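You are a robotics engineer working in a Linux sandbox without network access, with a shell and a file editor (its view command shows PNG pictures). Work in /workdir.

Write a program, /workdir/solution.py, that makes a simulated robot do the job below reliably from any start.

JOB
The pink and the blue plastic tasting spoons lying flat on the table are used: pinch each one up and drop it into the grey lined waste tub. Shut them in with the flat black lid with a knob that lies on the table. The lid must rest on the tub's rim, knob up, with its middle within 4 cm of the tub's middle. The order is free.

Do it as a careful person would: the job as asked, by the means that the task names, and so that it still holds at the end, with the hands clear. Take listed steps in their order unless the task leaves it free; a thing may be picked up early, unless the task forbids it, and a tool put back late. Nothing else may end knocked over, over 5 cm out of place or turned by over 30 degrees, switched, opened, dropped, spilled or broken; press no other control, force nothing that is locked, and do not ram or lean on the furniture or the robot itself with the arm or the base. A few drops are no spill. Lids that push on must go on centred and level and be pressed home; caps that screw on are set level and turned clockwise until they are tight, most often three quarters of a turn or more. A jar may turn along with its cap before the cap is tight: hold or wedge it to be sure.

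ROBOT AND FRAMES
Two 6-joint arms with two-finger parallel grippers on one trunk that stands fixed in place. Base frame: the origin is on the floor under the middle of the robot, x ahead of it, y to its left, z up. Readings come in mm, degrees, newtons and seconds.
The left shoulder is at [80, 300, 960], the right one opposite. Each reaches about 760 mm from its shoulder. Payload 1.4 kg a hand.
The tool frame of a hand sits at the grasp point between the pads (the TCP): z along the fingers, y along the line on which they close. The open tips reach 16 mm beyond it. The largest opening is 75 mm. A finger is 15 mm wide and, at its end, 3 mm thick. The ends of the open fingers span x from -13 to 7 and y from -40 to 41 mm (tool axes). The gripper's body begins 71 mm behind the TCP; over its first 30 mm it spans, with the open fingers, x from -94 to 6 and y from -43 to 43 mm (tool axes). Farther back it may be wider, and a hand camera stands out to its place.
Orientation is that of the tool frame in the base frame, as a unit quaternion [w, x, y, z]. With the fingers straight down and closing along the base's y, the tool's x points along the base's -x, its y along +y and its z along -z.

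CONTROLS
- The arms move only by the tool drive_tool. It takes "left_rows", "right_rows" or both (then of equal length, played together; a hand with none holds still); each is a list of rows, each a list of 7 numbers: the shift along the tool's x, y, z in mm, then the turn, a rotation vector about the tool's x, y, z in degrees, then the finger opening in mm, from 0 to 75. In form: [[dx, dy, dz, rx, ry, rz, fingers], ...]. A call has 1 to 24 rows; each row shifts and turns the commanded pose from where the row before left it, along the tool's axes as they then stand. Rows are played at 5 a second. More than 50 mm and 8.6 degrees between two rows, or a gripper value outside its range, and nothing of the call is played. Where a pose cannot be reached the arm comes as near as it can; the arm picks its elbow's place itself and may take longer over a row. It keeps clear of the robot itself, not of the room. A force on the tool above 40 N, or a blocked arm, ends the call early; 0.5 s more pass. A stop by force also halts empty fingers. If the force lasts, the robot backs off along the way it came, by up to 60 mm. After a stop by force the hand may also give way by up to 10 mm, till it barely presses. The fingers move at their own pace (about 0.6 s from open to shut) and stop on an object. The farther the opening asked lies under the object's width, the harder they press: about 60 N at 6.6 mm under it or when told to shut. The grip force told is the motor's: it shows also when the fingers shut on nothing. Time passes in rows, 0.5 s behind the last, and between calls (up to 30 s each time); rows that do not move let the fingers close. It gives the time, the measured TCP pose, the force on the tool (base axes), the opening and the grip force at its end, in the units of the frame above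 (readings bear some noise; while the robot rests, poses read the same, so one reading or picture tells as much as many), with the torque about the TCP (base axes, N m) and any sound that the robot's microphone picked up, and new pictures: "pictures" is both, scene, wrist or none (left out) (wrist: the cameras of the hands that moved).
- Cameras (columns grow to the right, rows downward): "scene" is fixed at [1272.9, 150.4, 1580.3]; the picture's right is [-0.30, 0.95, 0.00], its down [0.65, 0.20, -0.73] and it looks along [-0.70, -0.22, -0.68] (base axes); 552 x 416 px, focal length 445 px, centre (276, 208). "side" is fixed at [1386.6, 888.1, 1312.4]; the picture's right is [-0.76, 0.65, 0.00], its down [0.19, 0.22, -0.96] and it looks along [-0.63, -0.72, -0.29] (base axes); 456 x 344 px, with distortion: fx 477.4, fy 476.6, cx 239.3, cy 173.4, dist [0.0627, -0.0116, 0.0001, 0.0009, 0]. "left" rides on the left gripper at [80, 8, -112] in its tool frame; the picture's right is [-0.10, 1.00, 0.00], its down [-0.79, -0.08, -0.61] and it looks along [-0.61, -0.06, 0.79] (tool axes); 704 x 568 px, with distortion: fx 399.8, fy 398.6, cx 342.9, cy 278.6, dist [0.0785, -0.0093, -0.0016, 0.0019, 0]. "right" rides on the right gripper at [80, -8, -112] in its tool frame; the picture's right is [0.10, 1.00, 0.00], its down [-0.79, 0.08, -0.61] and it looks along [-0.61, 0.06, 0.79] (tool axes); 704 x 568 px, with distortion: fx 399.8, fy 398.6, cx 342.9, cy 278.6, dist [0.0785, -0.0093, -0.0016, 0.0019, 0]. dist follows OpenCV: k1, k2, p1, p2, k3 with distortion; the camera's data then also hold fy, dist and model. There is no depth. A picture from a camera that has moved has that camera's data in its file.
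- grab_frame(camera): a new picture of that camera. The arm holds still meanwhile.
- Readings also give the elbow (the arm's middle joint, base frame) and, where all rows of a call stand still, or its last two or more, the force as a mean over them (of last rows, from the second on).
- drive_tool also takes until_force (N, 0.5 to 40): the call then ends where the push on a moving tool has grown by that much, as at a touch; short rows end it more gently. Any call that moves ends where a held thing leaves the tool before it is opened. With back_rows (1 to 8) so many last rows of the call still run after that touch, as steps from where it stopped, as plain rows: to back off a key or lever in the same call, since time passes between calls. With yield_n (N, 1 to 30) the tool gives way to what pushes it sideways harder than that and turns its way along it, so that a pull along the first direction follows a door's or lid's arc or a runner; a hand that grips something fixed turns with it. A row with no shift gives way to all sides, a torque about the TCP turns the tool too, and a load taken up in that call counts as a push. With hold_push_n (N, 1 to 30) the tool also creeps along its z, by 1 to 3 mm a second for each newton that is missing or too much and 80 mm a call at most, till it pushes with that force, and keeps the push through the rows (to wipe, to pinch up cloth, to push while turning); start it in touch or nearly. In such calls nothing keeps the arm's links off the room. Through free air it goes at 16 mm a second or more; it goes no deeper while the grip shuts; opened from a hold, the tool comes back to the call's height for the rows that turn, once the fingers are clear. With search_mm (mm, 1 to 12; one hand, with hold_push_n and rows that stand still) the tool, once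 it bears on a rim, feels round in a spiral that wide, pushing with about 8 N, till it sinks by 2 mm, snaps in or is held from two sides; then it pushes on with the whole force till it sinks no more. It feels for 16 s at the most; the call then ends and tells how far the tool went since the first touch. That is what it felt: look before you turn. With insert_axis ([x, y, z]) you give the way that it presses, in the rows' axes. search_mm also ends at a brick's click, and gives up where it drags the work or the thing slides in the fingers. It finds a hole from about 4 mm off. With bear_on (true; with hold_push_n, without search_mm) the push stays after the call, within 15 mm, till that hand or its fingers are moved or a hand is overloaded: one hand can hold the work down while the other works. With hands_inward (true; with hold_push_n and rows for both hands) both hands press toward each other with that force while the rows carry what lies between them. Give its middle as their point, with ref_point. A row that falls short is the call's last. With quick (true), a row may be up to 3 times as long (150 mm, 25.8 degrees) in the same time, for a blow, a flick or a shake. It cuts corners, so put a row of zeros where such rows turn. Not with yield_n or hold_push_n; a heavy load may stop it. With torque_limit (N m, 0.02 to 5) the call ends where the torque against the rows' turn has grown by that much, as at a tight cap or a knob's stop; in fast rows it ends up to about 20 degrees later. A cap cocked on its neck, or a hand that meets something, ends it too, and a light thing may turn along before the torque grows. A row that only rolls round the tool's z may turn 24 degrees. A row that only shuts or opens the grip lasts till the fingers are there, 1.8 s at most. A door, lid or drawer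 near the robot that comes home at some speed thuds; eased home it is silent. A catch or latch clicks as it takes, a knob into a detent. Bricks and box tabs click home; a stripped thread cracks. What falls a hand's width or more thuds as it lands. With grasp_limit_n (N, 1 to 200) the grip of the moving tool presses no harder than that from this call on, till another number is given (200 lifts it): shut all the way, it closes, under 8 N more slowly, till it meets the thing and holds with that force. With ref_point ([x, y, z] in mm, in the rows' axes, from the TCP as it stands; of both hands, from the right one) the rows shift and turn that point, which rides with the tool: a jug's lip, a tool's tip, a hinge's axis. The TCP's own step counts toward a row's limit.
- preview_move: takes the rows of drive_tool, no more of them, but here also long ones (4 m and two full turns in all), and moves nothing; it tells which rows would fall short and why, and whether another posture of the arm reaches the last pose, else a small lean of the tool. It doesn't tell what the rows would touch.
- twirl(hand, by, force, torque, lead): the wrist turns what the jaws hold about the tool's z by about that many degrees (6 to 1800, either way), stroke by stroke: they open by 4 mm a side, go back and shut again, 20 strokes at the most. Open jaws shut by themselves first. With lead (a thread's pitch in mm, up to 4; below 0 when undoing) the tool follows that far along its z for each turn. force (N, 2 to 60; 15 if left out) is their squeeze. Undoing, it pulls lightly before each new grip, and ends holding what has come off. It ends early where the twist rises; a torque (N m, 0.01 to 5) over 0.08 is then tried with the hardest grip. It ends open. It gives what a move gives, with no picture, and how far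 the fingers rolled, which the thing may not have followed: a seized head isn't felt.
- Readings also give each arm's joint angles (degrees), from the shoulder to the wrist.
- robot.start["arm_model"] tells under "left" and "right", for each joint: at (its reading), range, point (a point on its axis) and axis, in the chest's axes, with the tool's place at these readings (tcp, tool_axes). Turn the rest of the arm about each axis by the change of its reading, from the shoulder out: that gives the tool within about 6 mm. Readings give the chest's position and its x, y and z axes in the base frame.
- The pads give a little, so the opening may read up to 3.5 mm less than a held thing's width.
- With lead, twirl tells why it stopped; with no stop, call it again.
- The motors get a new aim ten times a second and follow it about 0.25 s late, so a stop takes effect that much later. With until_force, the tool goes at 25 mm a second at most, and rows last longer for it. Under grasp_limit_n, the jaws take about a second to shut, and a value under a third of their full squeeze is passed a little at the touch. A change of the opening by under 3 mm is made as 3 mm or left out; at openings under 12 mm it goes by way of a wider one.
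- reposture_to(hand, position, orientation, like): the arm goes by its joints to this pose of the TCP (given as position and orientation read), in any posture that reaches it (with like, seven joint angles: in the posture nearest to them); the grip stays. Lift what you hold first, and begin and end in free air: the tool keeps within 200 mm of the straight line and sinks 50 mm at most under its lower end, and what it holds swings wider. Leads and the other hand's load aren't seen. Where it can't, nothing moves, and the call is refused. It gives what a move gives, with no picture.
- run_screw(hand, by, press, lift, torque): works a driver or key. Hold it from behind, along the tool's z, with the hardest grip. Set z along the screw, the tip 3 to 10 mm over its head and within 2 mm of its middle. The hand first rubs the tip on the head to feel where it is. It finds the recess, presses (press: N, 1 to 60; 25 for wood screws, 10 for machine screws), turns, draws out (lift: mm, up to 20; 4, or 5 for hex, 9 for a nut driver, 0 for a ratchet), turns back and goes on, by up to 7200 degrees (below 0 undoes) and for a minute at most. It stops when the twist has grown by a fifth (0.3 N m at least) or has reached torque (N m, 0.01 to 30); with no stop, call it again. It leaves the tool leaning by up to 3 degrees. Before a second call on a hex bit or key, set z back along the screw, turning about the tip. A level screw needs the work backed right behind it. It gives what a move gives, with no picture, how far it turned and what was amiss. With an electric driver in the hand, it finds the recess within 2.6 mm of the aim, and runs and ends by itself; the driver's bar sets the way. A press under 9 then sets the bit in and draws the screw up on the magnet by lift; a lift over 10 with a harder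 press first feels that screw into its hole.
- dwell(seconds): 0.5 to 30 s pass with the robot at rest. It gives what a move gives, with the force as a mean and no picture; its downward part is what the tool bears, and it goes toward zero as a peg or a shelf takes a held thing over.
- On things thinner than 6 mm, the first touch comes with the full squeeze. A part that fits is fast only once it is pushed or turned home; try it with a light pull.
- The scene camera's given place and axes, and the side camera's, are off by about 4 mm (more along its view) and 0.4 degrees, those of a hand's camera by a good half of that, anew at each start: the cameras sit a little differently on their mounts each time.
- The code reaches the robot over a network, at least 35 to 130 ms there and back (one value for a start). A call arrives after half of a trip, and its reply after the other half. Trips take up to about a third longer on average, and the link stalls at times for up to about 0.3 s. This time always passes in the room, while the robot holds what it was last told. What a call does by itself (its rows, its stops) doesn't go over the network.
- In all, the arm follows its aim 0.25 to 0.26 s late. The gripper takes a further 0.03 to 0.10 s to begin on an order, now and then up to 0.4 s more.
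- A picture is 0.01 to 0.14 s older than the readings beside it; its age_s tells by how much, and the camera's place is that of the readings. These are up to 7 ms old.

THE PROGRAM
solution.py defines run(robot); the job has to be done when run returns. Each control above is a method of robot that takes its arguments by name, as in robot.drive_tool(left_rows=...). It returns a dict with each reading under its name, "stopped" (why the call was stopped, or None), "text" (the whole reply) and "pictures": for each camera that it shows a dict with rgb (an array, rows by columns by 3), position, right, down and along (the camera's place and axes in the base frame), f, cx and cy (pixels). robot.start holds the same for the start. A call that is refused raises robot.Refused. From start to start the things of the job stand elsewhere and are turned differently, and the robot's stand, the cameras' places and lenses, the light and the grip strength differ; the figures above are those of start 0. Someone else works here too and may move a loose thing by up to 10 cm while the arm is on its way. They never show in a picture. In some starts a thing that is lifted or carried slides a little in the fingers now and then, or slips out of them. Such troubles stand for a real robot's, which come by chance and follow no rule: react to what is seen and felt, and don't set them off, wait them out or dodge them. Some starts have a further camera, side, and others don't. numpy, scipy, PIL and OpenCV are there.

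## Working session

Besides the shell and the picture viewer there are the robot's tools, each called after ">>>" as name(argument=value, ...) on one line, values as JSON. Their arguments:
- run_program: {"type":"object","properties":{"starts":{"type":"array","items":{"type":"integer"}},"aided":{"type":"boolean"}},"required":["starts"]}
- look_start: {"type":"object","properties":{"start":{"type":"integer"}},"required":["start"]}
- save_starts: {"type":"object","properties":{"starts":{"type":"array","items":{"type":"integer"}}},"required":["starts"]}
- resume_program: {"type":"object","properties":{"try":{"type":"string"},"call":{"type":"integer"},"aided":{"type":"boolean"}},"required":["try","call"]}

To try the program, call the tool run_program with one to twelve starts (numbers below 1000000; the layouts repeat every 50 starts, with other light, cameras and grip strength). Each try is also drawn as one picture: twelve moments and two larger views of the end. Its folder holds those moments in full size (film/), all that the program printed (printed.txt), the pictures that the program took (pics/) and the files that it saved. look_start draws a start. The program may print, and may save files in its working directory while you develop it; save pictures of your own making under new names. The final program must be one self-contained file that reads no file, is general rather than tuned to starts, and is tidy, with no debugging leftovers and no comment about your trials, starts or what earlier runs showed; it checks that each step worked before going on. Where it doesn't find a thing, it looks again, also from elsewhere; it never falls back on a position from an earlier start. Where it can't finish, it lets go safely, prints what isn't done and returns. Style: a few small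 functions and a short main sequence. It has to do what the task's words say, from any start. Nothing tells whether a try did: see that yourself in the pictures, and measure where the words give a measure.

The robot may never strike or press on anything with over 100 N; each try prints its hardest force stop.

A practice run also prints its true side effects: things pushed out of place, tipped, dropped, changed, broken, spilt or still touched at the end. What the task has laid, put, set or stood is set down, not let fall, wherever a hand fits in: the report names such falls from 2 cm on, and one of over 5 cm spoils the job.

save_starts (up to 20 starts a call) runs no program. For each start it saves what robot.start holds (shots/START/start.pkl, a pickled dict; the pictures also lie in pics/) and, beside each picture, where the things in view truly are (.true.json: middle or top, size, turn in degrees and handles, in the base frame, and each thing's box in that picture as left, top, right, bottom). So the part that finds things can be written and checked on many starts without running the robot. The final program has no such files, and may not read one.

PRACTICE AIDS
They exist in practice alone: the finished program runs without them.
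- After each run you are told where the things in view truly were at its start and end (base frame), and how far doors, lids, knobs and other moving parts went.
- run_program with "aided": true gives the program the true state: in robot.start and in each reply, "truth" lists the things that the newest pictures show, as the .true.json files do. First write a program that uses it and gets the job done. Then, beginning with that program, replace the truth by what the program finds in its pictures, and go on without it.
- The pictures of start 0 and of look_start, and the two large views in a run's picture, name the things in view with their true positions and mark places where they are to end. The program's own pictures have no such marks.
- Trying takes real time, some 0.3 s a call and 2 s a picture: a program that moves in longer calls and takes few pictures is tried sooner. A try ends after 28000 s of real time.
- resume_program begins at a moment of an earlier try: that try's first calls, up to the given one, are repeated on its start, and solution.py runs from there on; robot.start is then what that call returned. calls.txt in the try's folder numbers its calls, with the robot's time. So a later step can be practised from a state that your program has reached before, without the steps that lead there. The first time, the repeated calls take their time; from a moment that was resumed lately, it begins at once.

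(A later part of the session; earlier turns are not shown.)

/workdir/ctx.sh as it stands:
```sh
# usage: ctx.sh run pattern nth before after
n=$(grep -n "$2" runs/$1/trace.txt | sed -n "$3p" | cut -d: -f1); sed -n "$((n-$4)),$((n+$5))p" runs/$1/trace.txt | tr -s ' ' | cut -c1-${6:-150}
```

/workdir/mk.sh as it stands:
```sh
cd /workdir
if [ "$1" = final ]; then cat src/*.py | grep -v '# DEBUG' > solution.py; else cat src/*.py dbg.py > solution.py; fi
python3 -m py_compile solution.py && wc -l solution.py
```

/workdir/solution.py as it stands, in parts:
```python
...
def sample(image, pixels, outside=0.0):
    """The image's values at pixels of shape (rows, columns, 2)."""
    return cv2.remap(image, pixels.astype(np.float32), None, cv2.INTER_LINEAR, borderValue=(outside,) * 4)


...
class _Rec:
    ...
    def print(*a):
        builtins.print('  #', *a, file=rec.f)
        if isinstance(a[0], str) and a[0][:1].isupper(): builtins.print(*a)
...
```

>>> run_program(starts=[45,43,145,134,89,102,104,118], aided=true)

```text
start 45: the program ran to its end; ended at 278 s after 181 calls; force stops 0; side effects: none; picture: runs/031_start45/film.png
truly, at the start (base frame, mm): tasting spoon middle [633.0, 260.0, 752.0], turned 44.0 degrees; lined waste tub middle [436.0, 39.0, 810.0], turned 0.0 degrees; tasting spoon middle [635.0, 132.0, 752.0], turned 140.0 degrees; chocolate hopper lid middle [472.0, -236.0, 774.0], turned 59.0 degrees; sundae bowl middle [440.0, -570.0, 773.0], turned -90.0 degrees; blue striped paper cup middle [655.0, 440.0, 786.0], turned 60.0 degrees; data lead plug middle [728.0, -265.0, 753.0], turned -165.0 degrees; pink striped paper cup middle [655.0, 540.0, 786.0], turned 10.0 degrees; data lead plug middle [756.0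, -452.0, 753.0], turned -140.0 degrees; kitchen scale tare button middle [614.0, -645.0, 769.0], slid to -0.0 (shut 0.0, open 2.0); sundae bowl middle [440.0, -705.0, 773.0], turned -90.0 degrees; kitchen scale middle [700.0, -590.0, 759.0], turned -90.0 degrees; paper cup middle [655.0, 640.0, 786.0], turned -40.0 degrees
truly, at the end (base frame, mm): tasting spoon middle [430.0, 48.0, 766.0], turned -12.0 degrees; lined waste tub middle [436.0, 39.0, 810.0], turned 0.0 degrees; tasting spoon middle [428.0, 13.0, 756.0], turned 143.0 degrees; chocolate hopper lid middle [430.0, 39.0, 884.0], turned 90.0 degrees; sundae bowl middle [440.0, -570.0, 773.0], turned -90.0 degrees; sundae bowl middle [440.0, -705.0, 773.0], turned -90.0 degrees; kitchen scale tare button middle [614.0, -645.0, 769.0], slid to -0.0 (shut 0.0, open 2.0); measuring jug middle [470.0, -910.0, 822.0], turned -70.0 degrees; blue striped paper cup middle [655.0, 440.0, 786.0], turned 60.0 degrees; dial middle [630.0, -770.0, 798.0], turned to 0.0 degrees (shut 0.0, open 355.0); kitchen timer middle [630.0, -770.0, 767.0], turned -90.0 degrees; kitchen scale middle [700.0, -590.0, 759.0], turned -90.0 degrees
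truly, parts that move: kitchen scale tare button slides from 0 (shut) to 2 (open) mm: -0 at the start, -0 to -0 on the way, -0 at the end; dial turns from 0 (shut) to 355 (open) degrees: 0 at the start, 0 to 0 on the way, 0 at the end
Pinch pink left [ 6. -7. -3. 28.] 5.7
Pinch blue left [  6. 173.  -3.  36.] 5.9
Carry right 0 [-90.  -0.  20.] 0
Knob right 31.7 [7.2 0.1 4. ] 0.69
Carry left 0 [-90.  -0.  16.] 0
Knob left 31.7 [ 1.9 -0.3  5.8] 0.75
Done: both spoons are in the tub and the lid is on it.
calls 182

start 43: the program ran to its end; ended at 205 s after 126 calls; force stops 0; side effects: none; picture: runs/031_start43/film.png
truly, at the start (base frame, mm): tasting spoon middle [381.0, 45.0, 752.0], turned -152.0 degrees; lined waste tub middle [508.0, -7.0, 810.0], turned 45.0 degrees; tasting spoon middle [560.0, 210.0, 752.0], turned -20.0 degrees; chocolate hopper lid middle [619.0, -252.0, 774.0], turned 123.0 degrees; blue striped paper cup middle [293.0, 350.0, 786.0], turned 105.0 degrees; tasting spoon middle [362.0, 496.0, 752.0], turned -40.0 degrees; pink striped paper cup middle [223.0, 421.0, 786.0], turned 55.0 degrees; small white ice cream cup middle [718.0, 414.0, 804.0], turned -100.0 degrees
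truly, at the end (base frame, mm): tasting spoon middle [544.0, -21.0, 756.0], turned 26.0 degrees; lined waste tub middle [508.0, -7.0, 810.0], turned 45.0 degrees; tasting spoon middle [496.0, -37.0, 760.0], turned -19.0 degrees; chocolate hopper lid middle [506.0, -8.0, 884.0], turned 134.0 degrees; tasting spoon middle [362.0, 496.0, 752.0], turned -40.0 degrees; pink striped paper cup middle [223.0, 421.0, 786.0], turned 55.0 degrees; blue striped paper cup middle [293.0, 350.0, 786.0], turned 105.0 degrees
Pinch pink left [  6.   0.   3. -24.] 5.2
Pinch blue left [-10.   0.   0.   8.] 6.6
Carry right 0 [-90.  -0.  28.] 0
Knob right 31.8 [ 3.4 -0.2  3. ] 0.88
Done: both spoons are in the tub and the lid is on it.
calls 127

start 145: the program ran to its end; ended at 196 s after 128 calls; force stops 0; side effects: none; picture: runs/031_start145/film.png
truly, at the start (base frame, mm): tasting spoon middle [633.0, 260.0, 752.0], turned 44.0 degrees; lined waste tub middle [436.0, 39.0, 810.0], turned 0.0 degrees; tasting spoon middle [635.0, 132.0, 752.0], turned 140.0 degrees; chocolate hopper lid middle [472.0, -236.0, 774.0], turned 59.0 degrees; sundae bowl middle [440.0, -570.0, 773.0], turned -90.0 degrees; blue striped paper cup middle [655.0, 440.0, 786.0], turned 60.0 degrees; data lead plug middle [728.0, -265.0, 753.0], turned -165.0 degrees; pink striped paper cup middle [655.0, 540.0, 786.0], turned 10.0 degrees; kitchen scale middle [700.0, -590.0, 759.0], turned -90.0 degrees; paper cup middle [655.0, 640.0, 786.0], turned -40.0 degrees
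truly, at the end (base frame, mm): tasting spoon middle [413.0, 31.0, 756.0], turned -64.0 degrees; lined waste tub middle [436.0, 39.0, 810.0], turned 0.0 degrees; tasting spoon middle [416.0, 57.0, 758.0], turned 121.0 degrees; chocolate hopper lid middle [432.0, 37.0, 884.0], turned 91.0 degrees; sundae bowl middle [440.0, -570.0, 773.0], turned -90.0 degrees; sundae bowl middle [440.0, -705.0, 773.0], turned -90.0 degrees; kitchen scale tare button middle [614.0, -645.0, 769.0], slid to -0.0 (shut 0.0, open 2.0); pink striped paper cup middle [655.0, 540.0, 786.0], turned 10.0 degrees; measuring jug middle [470.0, -910.0, 822.0], turned -70.0 degrees; blue striped paper cup middle [655.0, 440.0, 786.0], turned 60.0 degrees; dial middle [630.0, -770.0, 798.0], turned to 0.0 degrees (shut 0.0, open 355.0); kitchen timer middle [630.0, -770.0, 767.0], turned -90.0 degrees; kitchen scale middle [700.0, -590.0, 759.0], turned -90.0 degrees
truly, parts that move: kitchen scale tare button slides from 0 (shut) to 2 (open) mm: -0 at the start, -0 to -0 on the way, -0 at the end; dial turns from 0 (shut) to 355 (open) degrees: 0 at the start, 0 to 0 on the way, 0 at the end
Pinch pink left [-10.  -7.  -3.  24.] 6.7
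Pinch blue left [-10. 173.   0.  36.] 6.4
Carry right 0 [-90.  -0.  20.] 0
Knob right 31.7 [1.4 0.5 1.7] 0.7
Done: both spoons are in the tub and the lid is on it.
calls 129

start 134: the program ran to its end; ended at 400 s after 269 calls; force stops 0; side effects: none; picture: runs/031_start134/film.png
truly, at the start (base frame, mm): tasting spoon middle [516.0, 229.0, 752.0], turned -14.0 degrees; lined waste tub middle [543.0, 41.0, 810.0], turned 0.0 degrees; tasting spoon middle [783.0, 312.0, 752.0], turned -131.0 degrees; chocolate hopper lid middle [597.0, -306.0, 774.0], turned -171.0 degrees; sundae bowl middle [540.0, -570.0, 773.0], turned -90.0 degrees; blue striped paper cup middle [755.0, 440.0, 786.0], turned 60.0 degrees; pink striped paper cup middle [755.0, 540.0, 786.0], turned 10.0 degrees; sundae bowl middle [540.0, -705.0, 773.0], turned -90.0 degrees
truly, at the end (base frame, mm): tasting spoon middle [525.0, 30.0, 756.0], turned -59.0 degrees; lined waste tub middle [543.0, 41.0, 810.0], turned 0.0 degrees; tasting spoon middle [537.0, 36.0, 758.0], turned 126.0 degrees; chocolate hopper lid middle [534.0, 49.0, 883.0], turned -92.0 degrees; sundae bowl middle [540.0, -570.0, 773.0], turned -90.0 degrees; sundae bowl middle [540.0, -705.0, 773.0], turned -90.0 degrees
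truly, parts that move: kitchen scale tare button slides from 0 (shut) to 2 (open) mm: -0 at the start, -0 to -0 on the way, -0 at the end
Pinch pink left [-10.   0.   0.   4.] 6.6
Slide blue left [36. 60. 36. 24.] [-180.  -20.]
Slide blue left [  36. -165.  -42.   18.] [-180.  -20.]
Pinch blue left [-10. 180.   0.  12.] 6.4
Drag [7. 4.] [  39.3   -4.9   34.3 -189.4    0.     8. ] [-40. -20.]
Carry right 3 [90.  0. 48.] 0
Knob right 31.7 [ 1.8 -0.1 -0.1] 0.87
Done: both spoons are in the tub and the lid is on it.
calls 270

start 89: the program ran to its end; ended at 292 s after 183 calls; force stops 0; side effects: none; picture: runs/031_start89/film.png
truly, at the start (base frame, mm): tasting spoon middle [336.0, 140.0, 752.0], turned 61.0 degrees; lined waste tub middle [489.0, 12.0, 810.0], turned 45.0 degrees; tasting spoon middle [621.0, 195.0, 752.0], turned -123.0 degrees; chocolate hopper lid middle [713.0, -247.0, 774.0], turned -51.0 degrees; blue striped paper cup middle [364.0, 350.0, 786.0], turned 105.0 degrees; pink striped paper cup middle [293.0, 421.0, 786.0], turned 55.0 degrees; tasting spoon middle [433.0, 496.0, 752.0], turned -40.0 degrees; paper cup middle [223.0, 491.0, 786.0], turned 5.0 degrees; small white ice cream cup middle [788.0, 414.0, 804.0], turned -100.0 degrees
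truly, at the end (base frame, mm): tasting spoon middle [438.0, 1.0, 756.0], turned -105.0 degrees; lined waste tub middle [489.0, 12.0, 810.0], turned 45.0 degrees; tasting spoon middle [466.0, 21.0, 756.0], turned -87.0 degrees; chocolate hopper lid middle [490.0, 2.0, 884.0], turned -46.0 degrees; paper cup middle [223.0, 491.0, 786.0], turned 5.0 degrees; pink striped paper cup middle [293.0, 421.0, 786.0], turned 55.0 degrees; tasting spoon middle [433.0, 496.0, 752.0], turned -40.0 degrees; blue striped paper cup middle [364.0, 350.0, 786.0], turned 105.0 degrees; serving tray middle [392.0, 746.0, 758.0], turned -43.0 degrees
Trouble: the pink spoon is not where it was seen
Pinch pink left [  6.   7.   0. -16.] 5.3
Slide blue left [ -36. -150.  -18.    0.] [-40.  80.]
Pinch blue left [-10. 180.   0.   8.] 6.8
Carry right 4 [90.  0. 52.] 0
Knob right 32.1 [1.3 1.8 6.1] 0.83
Done: both spoons are in the tub and the lid is on it.
calls 184

start 102: the program ran to its end; ended at 318 s after 208 calls; force stops 0; side effects: none; picture: runs/031_start102/film.png
truly, at the start (base frame, mm): tasting spoon middle [369.0, 267.0, 752.0], turned 84.0 degrees; lined waste tub middle [426.0, 18.0, 810.0], turned 0.0 degrees; tasting spoon middle [634.0, 84.0, 752.0], turned 176.0 degrees; chocolate hopper lid middle [460.0, -351.0, 774.0], turned -128.0 degrees; blue striped paper cup middle [605.0, 390.0, 786.0], turned 60.0 degrees; pink striped paper cup middle [605.0, 490.0, 786.0], turned 10.0 degrees; data lead plug middle [678.0, -315.0, 753.0], turned -165.0 degrees; sundae bowl middle [390.0, -620.0, 773.0], turned -90.0 degrees; paper cup middle [605.0, 590.0, 786.0], turned -40.0 degrees; data lead plug middle [706.0, -502.0, 753.0], turned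 -140.0 degrees; green striped paper cup middle [715.0, 590.0, 786.0], turned 160.0 degrees; kitchen scale middle [650.0, -640.0, 759.0], turned -90.0 degrees
truly, at the end (base frame, mm): lined waste tub middle [426.0, 18.0, 810.0], turned 0.0 degrees; tasting spoon middle [433.0, -24.0, 762.0], turned -173.0 degrees; chocolate hopper lid middle [419.0, 16.0, 884.0], turned -88.0 degrees; sundae bowl middle [390.0, -620.0, 773.0], turned -90.0 degrees; sundae bowl middle [390.0, -755.0, 773.0], turned -90.0 degrees; kitchen scale tare button middle [564.0, -695.0, 769.0], slid to -0.0 (shut 0.0, open 2.0); blue striped paper cup middle [605.0, 390.0, 786.0], turned 60.0 degrees; kitchen scale middle [650.0, -640.0, 759.0], turned -90.0 degrees; dial middle [580.0, -820.0, 798.0], turned to 0.0 degrees (shut 0.0, open 355.0); kitchen timer middle [580.0, -820.0, 767.0], turned -90.0 degrees; measuring jug middle [420.0, -960.0, 822.0], turned -70.0 degrees
truly, parts that move: dial turns from 0 (shut) to 355 (open) degrees: 0 at the start, 0 to 0 on the way, 0 at the end; kitchen scale tare button slides from 0 (shut) to 2 (open) mm: -0 at the start, -0 to -0 on the way, -0 at the end
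Pinch pink left [-10.   0.   0.   4.] 6.4
Slide blue left [  36. -180.  -36.   18.] [-60. 100.]
Pinch blue left [-10. 180.   0.  12.] 6.8
Trouble: the blue spoon is not in the left hand
Pinch blue left [  6. 173.   0.  16.] 5.6
Carry right 0 [90.  0. 20.] 0
Knob right 32.0 [-0.9 -0.4  2.1] 0.55
Done: both spoons are in the tub and the lid is on it.
calls 209

start 104: the program ran to its end; ended at 399 s after 251 calls; force stops 0; side effects: none; picture: runs/031_start104/film.png
truly, at the start (base frame, mm): tasting spoon middle [202.0, 171.0, 752.0], turned 24.0 degrees; lined waste tub middle [533.0, 109.0, 810.0], turned 45.0 degrees; tasting spoon middle [438.0, 204.0, 752.0], turned 32.0 degrees; chocolate hopper lid middle [660.0, -233.0, 774.0], turned -67.0 degrees; blue striped paper cup middle [258.0, 385.0, 786.0], turned 105.0 degrees; tasting spoon middle [327.0, 532.0, 752.0], turned -40.0 degrees; pink striped paper cup middle [187.0, 456.0, 786.0], turned 55.0 degrees; small white ice cream cup middle [682.0, 449.0, 804.0], turned -100.0 degrees
truly, at the end (base frame, mm): tasting spoon middle [531.0, 103.0, 756.0], turned 141.0 degrees; lined waste tub middle [533.0, 109.0, 810.0], turned 45.0 degrees; tasting spoon middle [515.0, 108.0, 765.0], turned 46.0 degrees; chocolate hopper lid middle [529.0, 111.0, 884.0], turned -45.0 degrees; tasting spoon middle [327.0, 532.0, 752.0], turned -40.0 degrees; pink striped paper cup middle [187.0, 456.0, 786.0], turned 55.0 degrees; blue striped paper cup middle [258.0, 385.0, 786.0], turned 105.0 degrees; small white ice cream cup middle [682.0, 449.0, 804.0], turned -100.0 degrees
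truly, parts that move: kitchen scale tare button slides from 0 (shut) to 2 (open) mm: -0 at the start, -0 to -0 on the way, -0 at the end
Pinch pink left [  6.   0.   0. -24.] 5.5
Trouble: the pink spoon is not in the left hand
Trouble: the pink spoon is not where it was seen
Slide pink left [  36. -105.  -30.    0.] [140.   0.]
Pinch pink left [-10. 194.  -3.   0.] 6.5
Slide blue left [-36.  30. -12.   0.] [-40.  40.]
Pinch blue left [-10.   0.   0.   4.] 6.5
Carry right 2 [90.  0. 44.] 0
Knob right 31.6 [ 2.7 -0.6  2.5] 0.86
Done: both spoons are in the tub and the lid is on it.
calls 252

start 118: the program ran to its end; ended at 198 s after 127 calls; force stops 0; side effects: none; picture: runs/031_start118/film.png
truly, at the start (base frame, mm): tasting spoon middle [437.0, 267.0, 752.0], turned -10.0 degrees; lined waste tub middle [418.0, -11.0, 810.0], turned 0.0 degrees; tasting spoon middle [729.0, 184.0, 752.0], turned -43.0 degrees; chocolate hopper lid middle [439.0, -317.0, 774.0], turned 125.0 degrees; blue striped paper cup middle [605.0, 390.0, 786.0], turned 60.0 degrees; pink striped paper cup middle [605.0, 490.0, 786.0], turned 10.0 degrees; data lead plug middle [678.0, -315.0, 753.0], turned -165.0 degrees; sundae bowl middle [390.0, -620.0, 773.0], turned -90.0 degrees; paper cup middle [605.0, 590.0, 786.0], turned -40.0 degrees; data lead plug middle [706.0, -502.0, 753.0], turned -140.0 degrees; tasting spoon middle [757.0, 445.0, 752.0], turned -85.0 degrees; kitchen scale middle [650.0, -640.0, 759.0], turned -90.0 degrees; green striped paper cup middle [715.0, 590.0, 786.0], turned 160.0 degrees; kitchen scale tare button middle [564.0, -695.0, 769.0], slid to -0.0 (shut 0.0, open 2.0)
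truly, at the end (base frame, mm): tasting spoon middle [376.0, -50.0, 756.0], turned -23.0 degrees; lined waste tub middle [418.0, -11.0, 810.0], turned 0.0 degrees; tasting spoon middle [361.0, -25.0, 756.0], turned -21.0 degrees; chocolate hopper lid middle [409.0, -10.0, 883.0], turned 89.0 degrees; sundae bowl middle [390.0, -620.0, 773.0], turned -90.0 degrees; sundae bowl middle [390.0, -755.0, 773.0], turned -90.0 degrees; paper cup middle [605.0, 590.0, 786.0], turned -40.0 degrees; kitchen scale tare button middle [564.0, -695.0, 769.0], slid to -0.0 (shut 0.0, open 2.0); pink striped paper cup middle [605.0, 490.0, 786.0], turned 10.0 degrees; paper cup middle [610.0, 690.0, 786.0], turned -90.0 degrees; blue striped paper cup middle [605.0, 390.0, 786.0], turned 60.0 degrees; kitchen scale middle [650.0, -640.0, 759.0], turned -90.0 degrees; dial middle [580.0, -820.0, 798.0], turned to 0.0 degrees (shut 0.0, open 355.0); kitchen timer middle [580.0, -820.0, 767.0], turned -90.0 degrees; measuring jug middle [420.0, -960.0, 822.0], turned -70.0 degrees; green striped paper cup middle [715.0, 590.0, 786.0], turned 160.0 degrees
truly, parts that move: kitchen scale tare button slides from 0 (shut) to 2 (open) mm: -0 at the start, -0 to -0 on the way, -0 at the end; dial turns from 0 (shut) to 355 (open) degrees: 0 at the start, 0 to 0 on the way, 0 at the end
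Pinch pink left [-10.   0.   0.   4.] 6.5
Pinch blue left [-36.   7.   3.  44.] 8.2
Carry right 0 [-90.  -0.  12.] 0
Knob right 32.0 [1.8 3.7 3.1] 0.72
Done: both spoons are in the tub and the lid is on it.
calls 128
```

```bash
cd /workdir && for s in 45 134 102 104; do echo == $s; grep -E "TRUE|Trouble|choice|Slide|Pinch|held" runs/031_start$s/trace.txt | tail -n +2 | sed 's/grab_frame scene//' | cut -c1-150; done; sh ctx.sh 031_start104 "not in the left" 1 7 0 150; sh ctx.sh 031_start104 "not where" 1 4 0 150;  sh ctx.sh 031_start102 "not in the left" 1 5 0 150
```

```text
== 45
  # choice [1.6 5.1 0.9] [-60.  20.]
  # Pinch pink left [ 6. -7. -3. 28.] 5.7
58  TRUE spoon [431.0, 53.0, 950.0] -6.0 13;
64  TRUE spoon [430.0, 47.0, 766.0] -12.0 11;
  # choice [1.4 5.6 1.5] [-60.  80.]
  # Pinch blue left [  6. 173.  -3.  36.] 5.9
95  TRUE spoon [434.0, 51.0, 952.0] 172.0 24;
100  TRUE spoon [430.0, 48.0, 766.0] -12.0 11; TRUE spoon [428.0, 13.0, 756.0] 143.0 0;
129  TRUE r lid [433.0, 36.0, 926.0] 90.0 3;
  # held [ 0.4  0.4  0.  -0.8  0.   0. ]
144  TRUE r lid [433.0, 61.0, 884.0] 89.0 3;
167  TRUE r lid [440.0, 39.0, 933.0] 90.0 2;
  # held [-2.4  1.8  0.  -1.4  0.   0. ]
180  TRUE r lid [430.0, 39.0, 884.0] 90.0 3;
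== 134
  # choice [0.  5.  0.8] [40. 40.]
  # Pinch pink left [-10.   0.   0.   4.] 6.6
41  TRUE spoon [530.0, 65.0, 957.0] -3.0 20;
46  TRUE spoon [528.0, 33.0, 756.0] -56.0 179;
  # choice [inf 7.9 3.4] [-180.  -20.]
  # Slide blue left [36. 60. 36. 24.] [-180.  -20.]
101  TRUE spoon [783.0, 313.0, 752.0] -128.0 0;
  # choice [inf 8.1 3.5] [-180.  -20.]
  # Slide blue left [  36. -165.  -42.   18.] [-180.  -20.]
155  TRUE spoon [571.0, 297.0, 752.0] -131.0 0;
  # choice [0.1 5.  0.8] [-40. -40.]
  # Pinch blue left [-10. 180.   0.  12.] 6.4
184  TRUE spoon [542.0, 60.0, 946.0] 178.0 16;
189  TRUE spoon [525.0, 30.0, 756.0] -59.0 179; TRUE spoon [537.0, 36.0, 758.0] 126.0 17;
226  TRUE r lid [550.0, -325.0, 774.0] -170.0 0;
248  TRUE r lid [531.0, 46.0, 927.0] -92.0 3;
  # held [ 9.9 -5.5  0.  -0.2  0.   0. ]
268  TRUE r lid [534.0, 49.0, 883.0] -92.0 3;
== 102
  # choice [0.  5.  0.8] [ 40. -40.]
  # Pinch pink left [-10.   0.   0.   4.] 6.4
49  TRUE spoon [421.0, 35.0, 952.0] 0.0 10;
54  TRUE spoon [412.0, -14.0, 756.0] -29.0 179;
  # choice [8.8 6.3 2.2] [-60. 100.]
  # Slide blue left [  36. -180.  -36.   18.] [-60. 100.]
100  TRUE spoon [561.0, 188.0, 752.0] 174.0 0;
  # choice [0.1 5.  0.8] [-40.  40.]
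  # Pinch blue left [-10. 180.   0.  12.] 6.8
129 t=199 l n=8 [530.8 192.4 901.6  -5.2  -2.1  13. ] w=0.0 g=40 F=[1.7, -0.1, 0.8] ['stopped in row 5 (left hand): the held thing left the tool; the 
  # Trouble: the blue spoon is not in the left hand
133  TRUE spoon [586.0, 187.0, 752.0] 175.0 0;
  # choice [2.3 5.  0.8] [-40.  40.]
  # Pinch blue left [  6. 173.   0.  16.] 5.6
161  TRUE spoon [423.0, 29.0, 942.0] 169.0 7;
167  TRUE spoon [433.0, -24.0, 762.0] -173.0 10;
192  TRUE r lid [432.0, 13.0, 930.0] -90.0 4;
  # held [2.7 0.5 0.  2.5 0.  0. ]
207  TRUE r lid [419.0, 16.0, 884.0] -88.0 3;
== 104
  # choice [1.3 5.1 2.7] [120.   0.]
  # Pinch pink left [  6.   0.   0. -24.] 5.5
33 t=52 l n=8 [214.3 176.6 816.7  18.4   2.7 -24.5] w=0.0 g=46 F=[-0.7, -0.7, -0.7] ['stopped in row 6 (left hand): the held thing left the tool; the 
  # Trouble: the pink spoon is not in the left hand
38  TRUE spoon [201.0, 171.0, 752.0] 34.0 0;
  # choice [3.9 5.1 2.6] [120.   0.]
  # Trouble: the pink spoon is not where it was seen
51  TRUE spoon [160.0, 201.0, 752.0] 41.0 0;
  # choice [inf 9.  3.5] [140.   0.]
  # Slide pink left [  36. -105.  -30.    0.] [140.   0.]
103  TRUE spoon [305.0, 201.0, 752.0] 41.0 0;
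  # choice [0.4 5.  0.8] [40. 40.]
  # Pinch pink left [-10. 194.  -3.   0.] 6.5
130  TRUE spoon [534.0, 128.0, 950.0] -132.0 34;
135  TRUE spoon [531.0, 103.0, 756.0] 141.0 179;
  # choice [5.8 5.2 1. ] [-40.  40.]
  # Slide blue left [-36.  30. -12.   0.] [-40.  40.]
172  TRUE spoon [381.0, 250.0, 752.0] 34.0 0;
  # choice [0.  5.  0.8] [-40. -40.]
  # Pinch blue left [-10.   0.   0.   4.] 6.5
199  TRUE spoon [492.0, 122.0, 963.0] 47.0 22;
204  TRUE spoon [515.0, 107.0, 765.0] 47.0 9;
235  TRUE r lid [533.0, 112.0, 922.0] -45.0 2;
  # held [-0.5 -0.5  0.  -1.1  0.   0. ]
250  TRUE spoon [515.0, 108.0, 765.0] 46.0 9; TRUE r lid [529.0, 111.0, 884.0] -45.0 3;
28 t=44 l n=3 [207.9 171.9 771.7 18.8 1.4 -24.7] w=7.6 g=1 F=[0.7, 0.1, 3.0] 
29 t=46 l n=3 [206.9 174.2 772.2 18.7 2. -24.7] w=14.5 g=0 F=[1.9, 1.2, 6.5] 
30 t=47 l n=3 [208.1 172.3 771.5 18.8 1.5 -24.6] w=5.5 g=60 F=[1.8, 0.6, 6.1] 
 # Pinch pink left [ 6. 0. 0. -24.] 5.5
31 t=48 l n=3 [207.8 172.5 771.8 18.6 1.6 -24.7] w=5.5 g=60 F=[2.7, -0.7, -0.6] 
32 t=49 l n=3 [208. 174.6 776.4 18.2 2.2 -24. ] w=5.5 g=60 F=[2.2, -0.4, -1.6] 
33 t=52 l n=8 [214.3 176.6 816.7 18.4 2.7 -24.5] w=0.0 g=46 F=[-0.7, -0.7, -0.7] ['stopped in row 6 (left hand): the held thing left the tool; the com
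 # Trouble: the pink spoon is not in the left hand
 # spoon pink 0.86 [186.4 174.6 752.7 29.4 -3. 4.5]
44 t=75 l n=4 [208.1 185.8 797.1 23. -1.9 -19.4] w=44.5 g=0 F=[1.4, -0.3, 1.5] 
45 grab_frame left
 # spoon pink 0.56 [153.8 202.2 758.3 35.7 -2. -1.3]
 # Trouble: the pink spoon is not where it was seen
125 t=192 l n=3 [571.8 183. 768.4 -5.1 -2.3 14.1] w=6.8 g=52 F=[-8.8, 1.6, 2.4] 
126 t=193 l n=3 [571.2 183.2 769.8 -5.1 -2.2 13.7] w=6.8 g=52 F=[-8.8, 2.0, 0.2] 
127 t=194 l n=3 [570.1 183.3 773.9 -5.1 -2.2 13.3] w=6.8 g=52 F=[-9.2, 1.8, -1.3] 
128 t=196 l n=8 [559.2 185.8 812.8 -5.2 -2. 12. ] w=6.8 g=52 F=[5.6, -0.6, -1.8] 
129 t=199 l n=8 [530.8 192.4 901.6 -5.2 -2.1 13. ] w=0.0 g=40 F=[1.7, -0.1, 0.8] ['stopped in row 5 (left hand): the held thing left the tool; the com
 # Trouble: the blue spoon is not in the left hand
```

```bash
cd /workdir && cat > lint.py <<'E'
import ast,re
s=open('/workdir/solution.py').read();t=ast.parse(s)
names=[n.name for n in ast.walk(t) if isinstance(n,(ast.FunctionDef,ast.ClassDef))]+[x.id for n in t.body if isinstance(n,ast.Assign) for g in n.targets for x in ast.walk(g) if isinstance(x,ast.Name)]+[a.asname or a.name for n in t.body if isinstance(n,(ast.Import,ast.ImportFrom)) for a in n.names]
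print('unused',[n for n in names if len(re.findall(r'\b'+n+r'\b',s))<2],'long',[l for l in s.split('\n') if len(l)>120],'debug','DEBUG' in s,'prints',s.count('print('))
for f in ast.walk(t):
    if isinstance(f,ast.FunctionDef):
        st={x.id for x in ast.walk(f) if isinstance(x,ast.Name) and isinstance(x.ctx,ast.Store)}|{a.arg for a in f.args.args}
        ld={x.id for x in ast.walk(f) if isinstance(x,ast.Name) and isinstance(x.ctx,ast.Load)}
        if st-ld-{'_','self'}: print(f.name,st-ld)
E
sh mk.sh final; python3 lint.py; cp solution.py final_v3.py; rm -rf src_v6; cp -r src src_v6; python3 -c "
import random;random.seed();L=random.sample(range(50),24);print([random.randrange(20,19999)*50+l for l in L])"
```

```text
971 solution.py
unused ['run'] long [] debug False prints 3
[630279, 348041, 380552, 550076, 706023, 247468, 194888, 942874, 289366, 342978, 812269, 617993, 440992, 641172, 163127, 957789, 662399, 66313, 292534, 867664, 318603, 683231, 455986, 93935]
```

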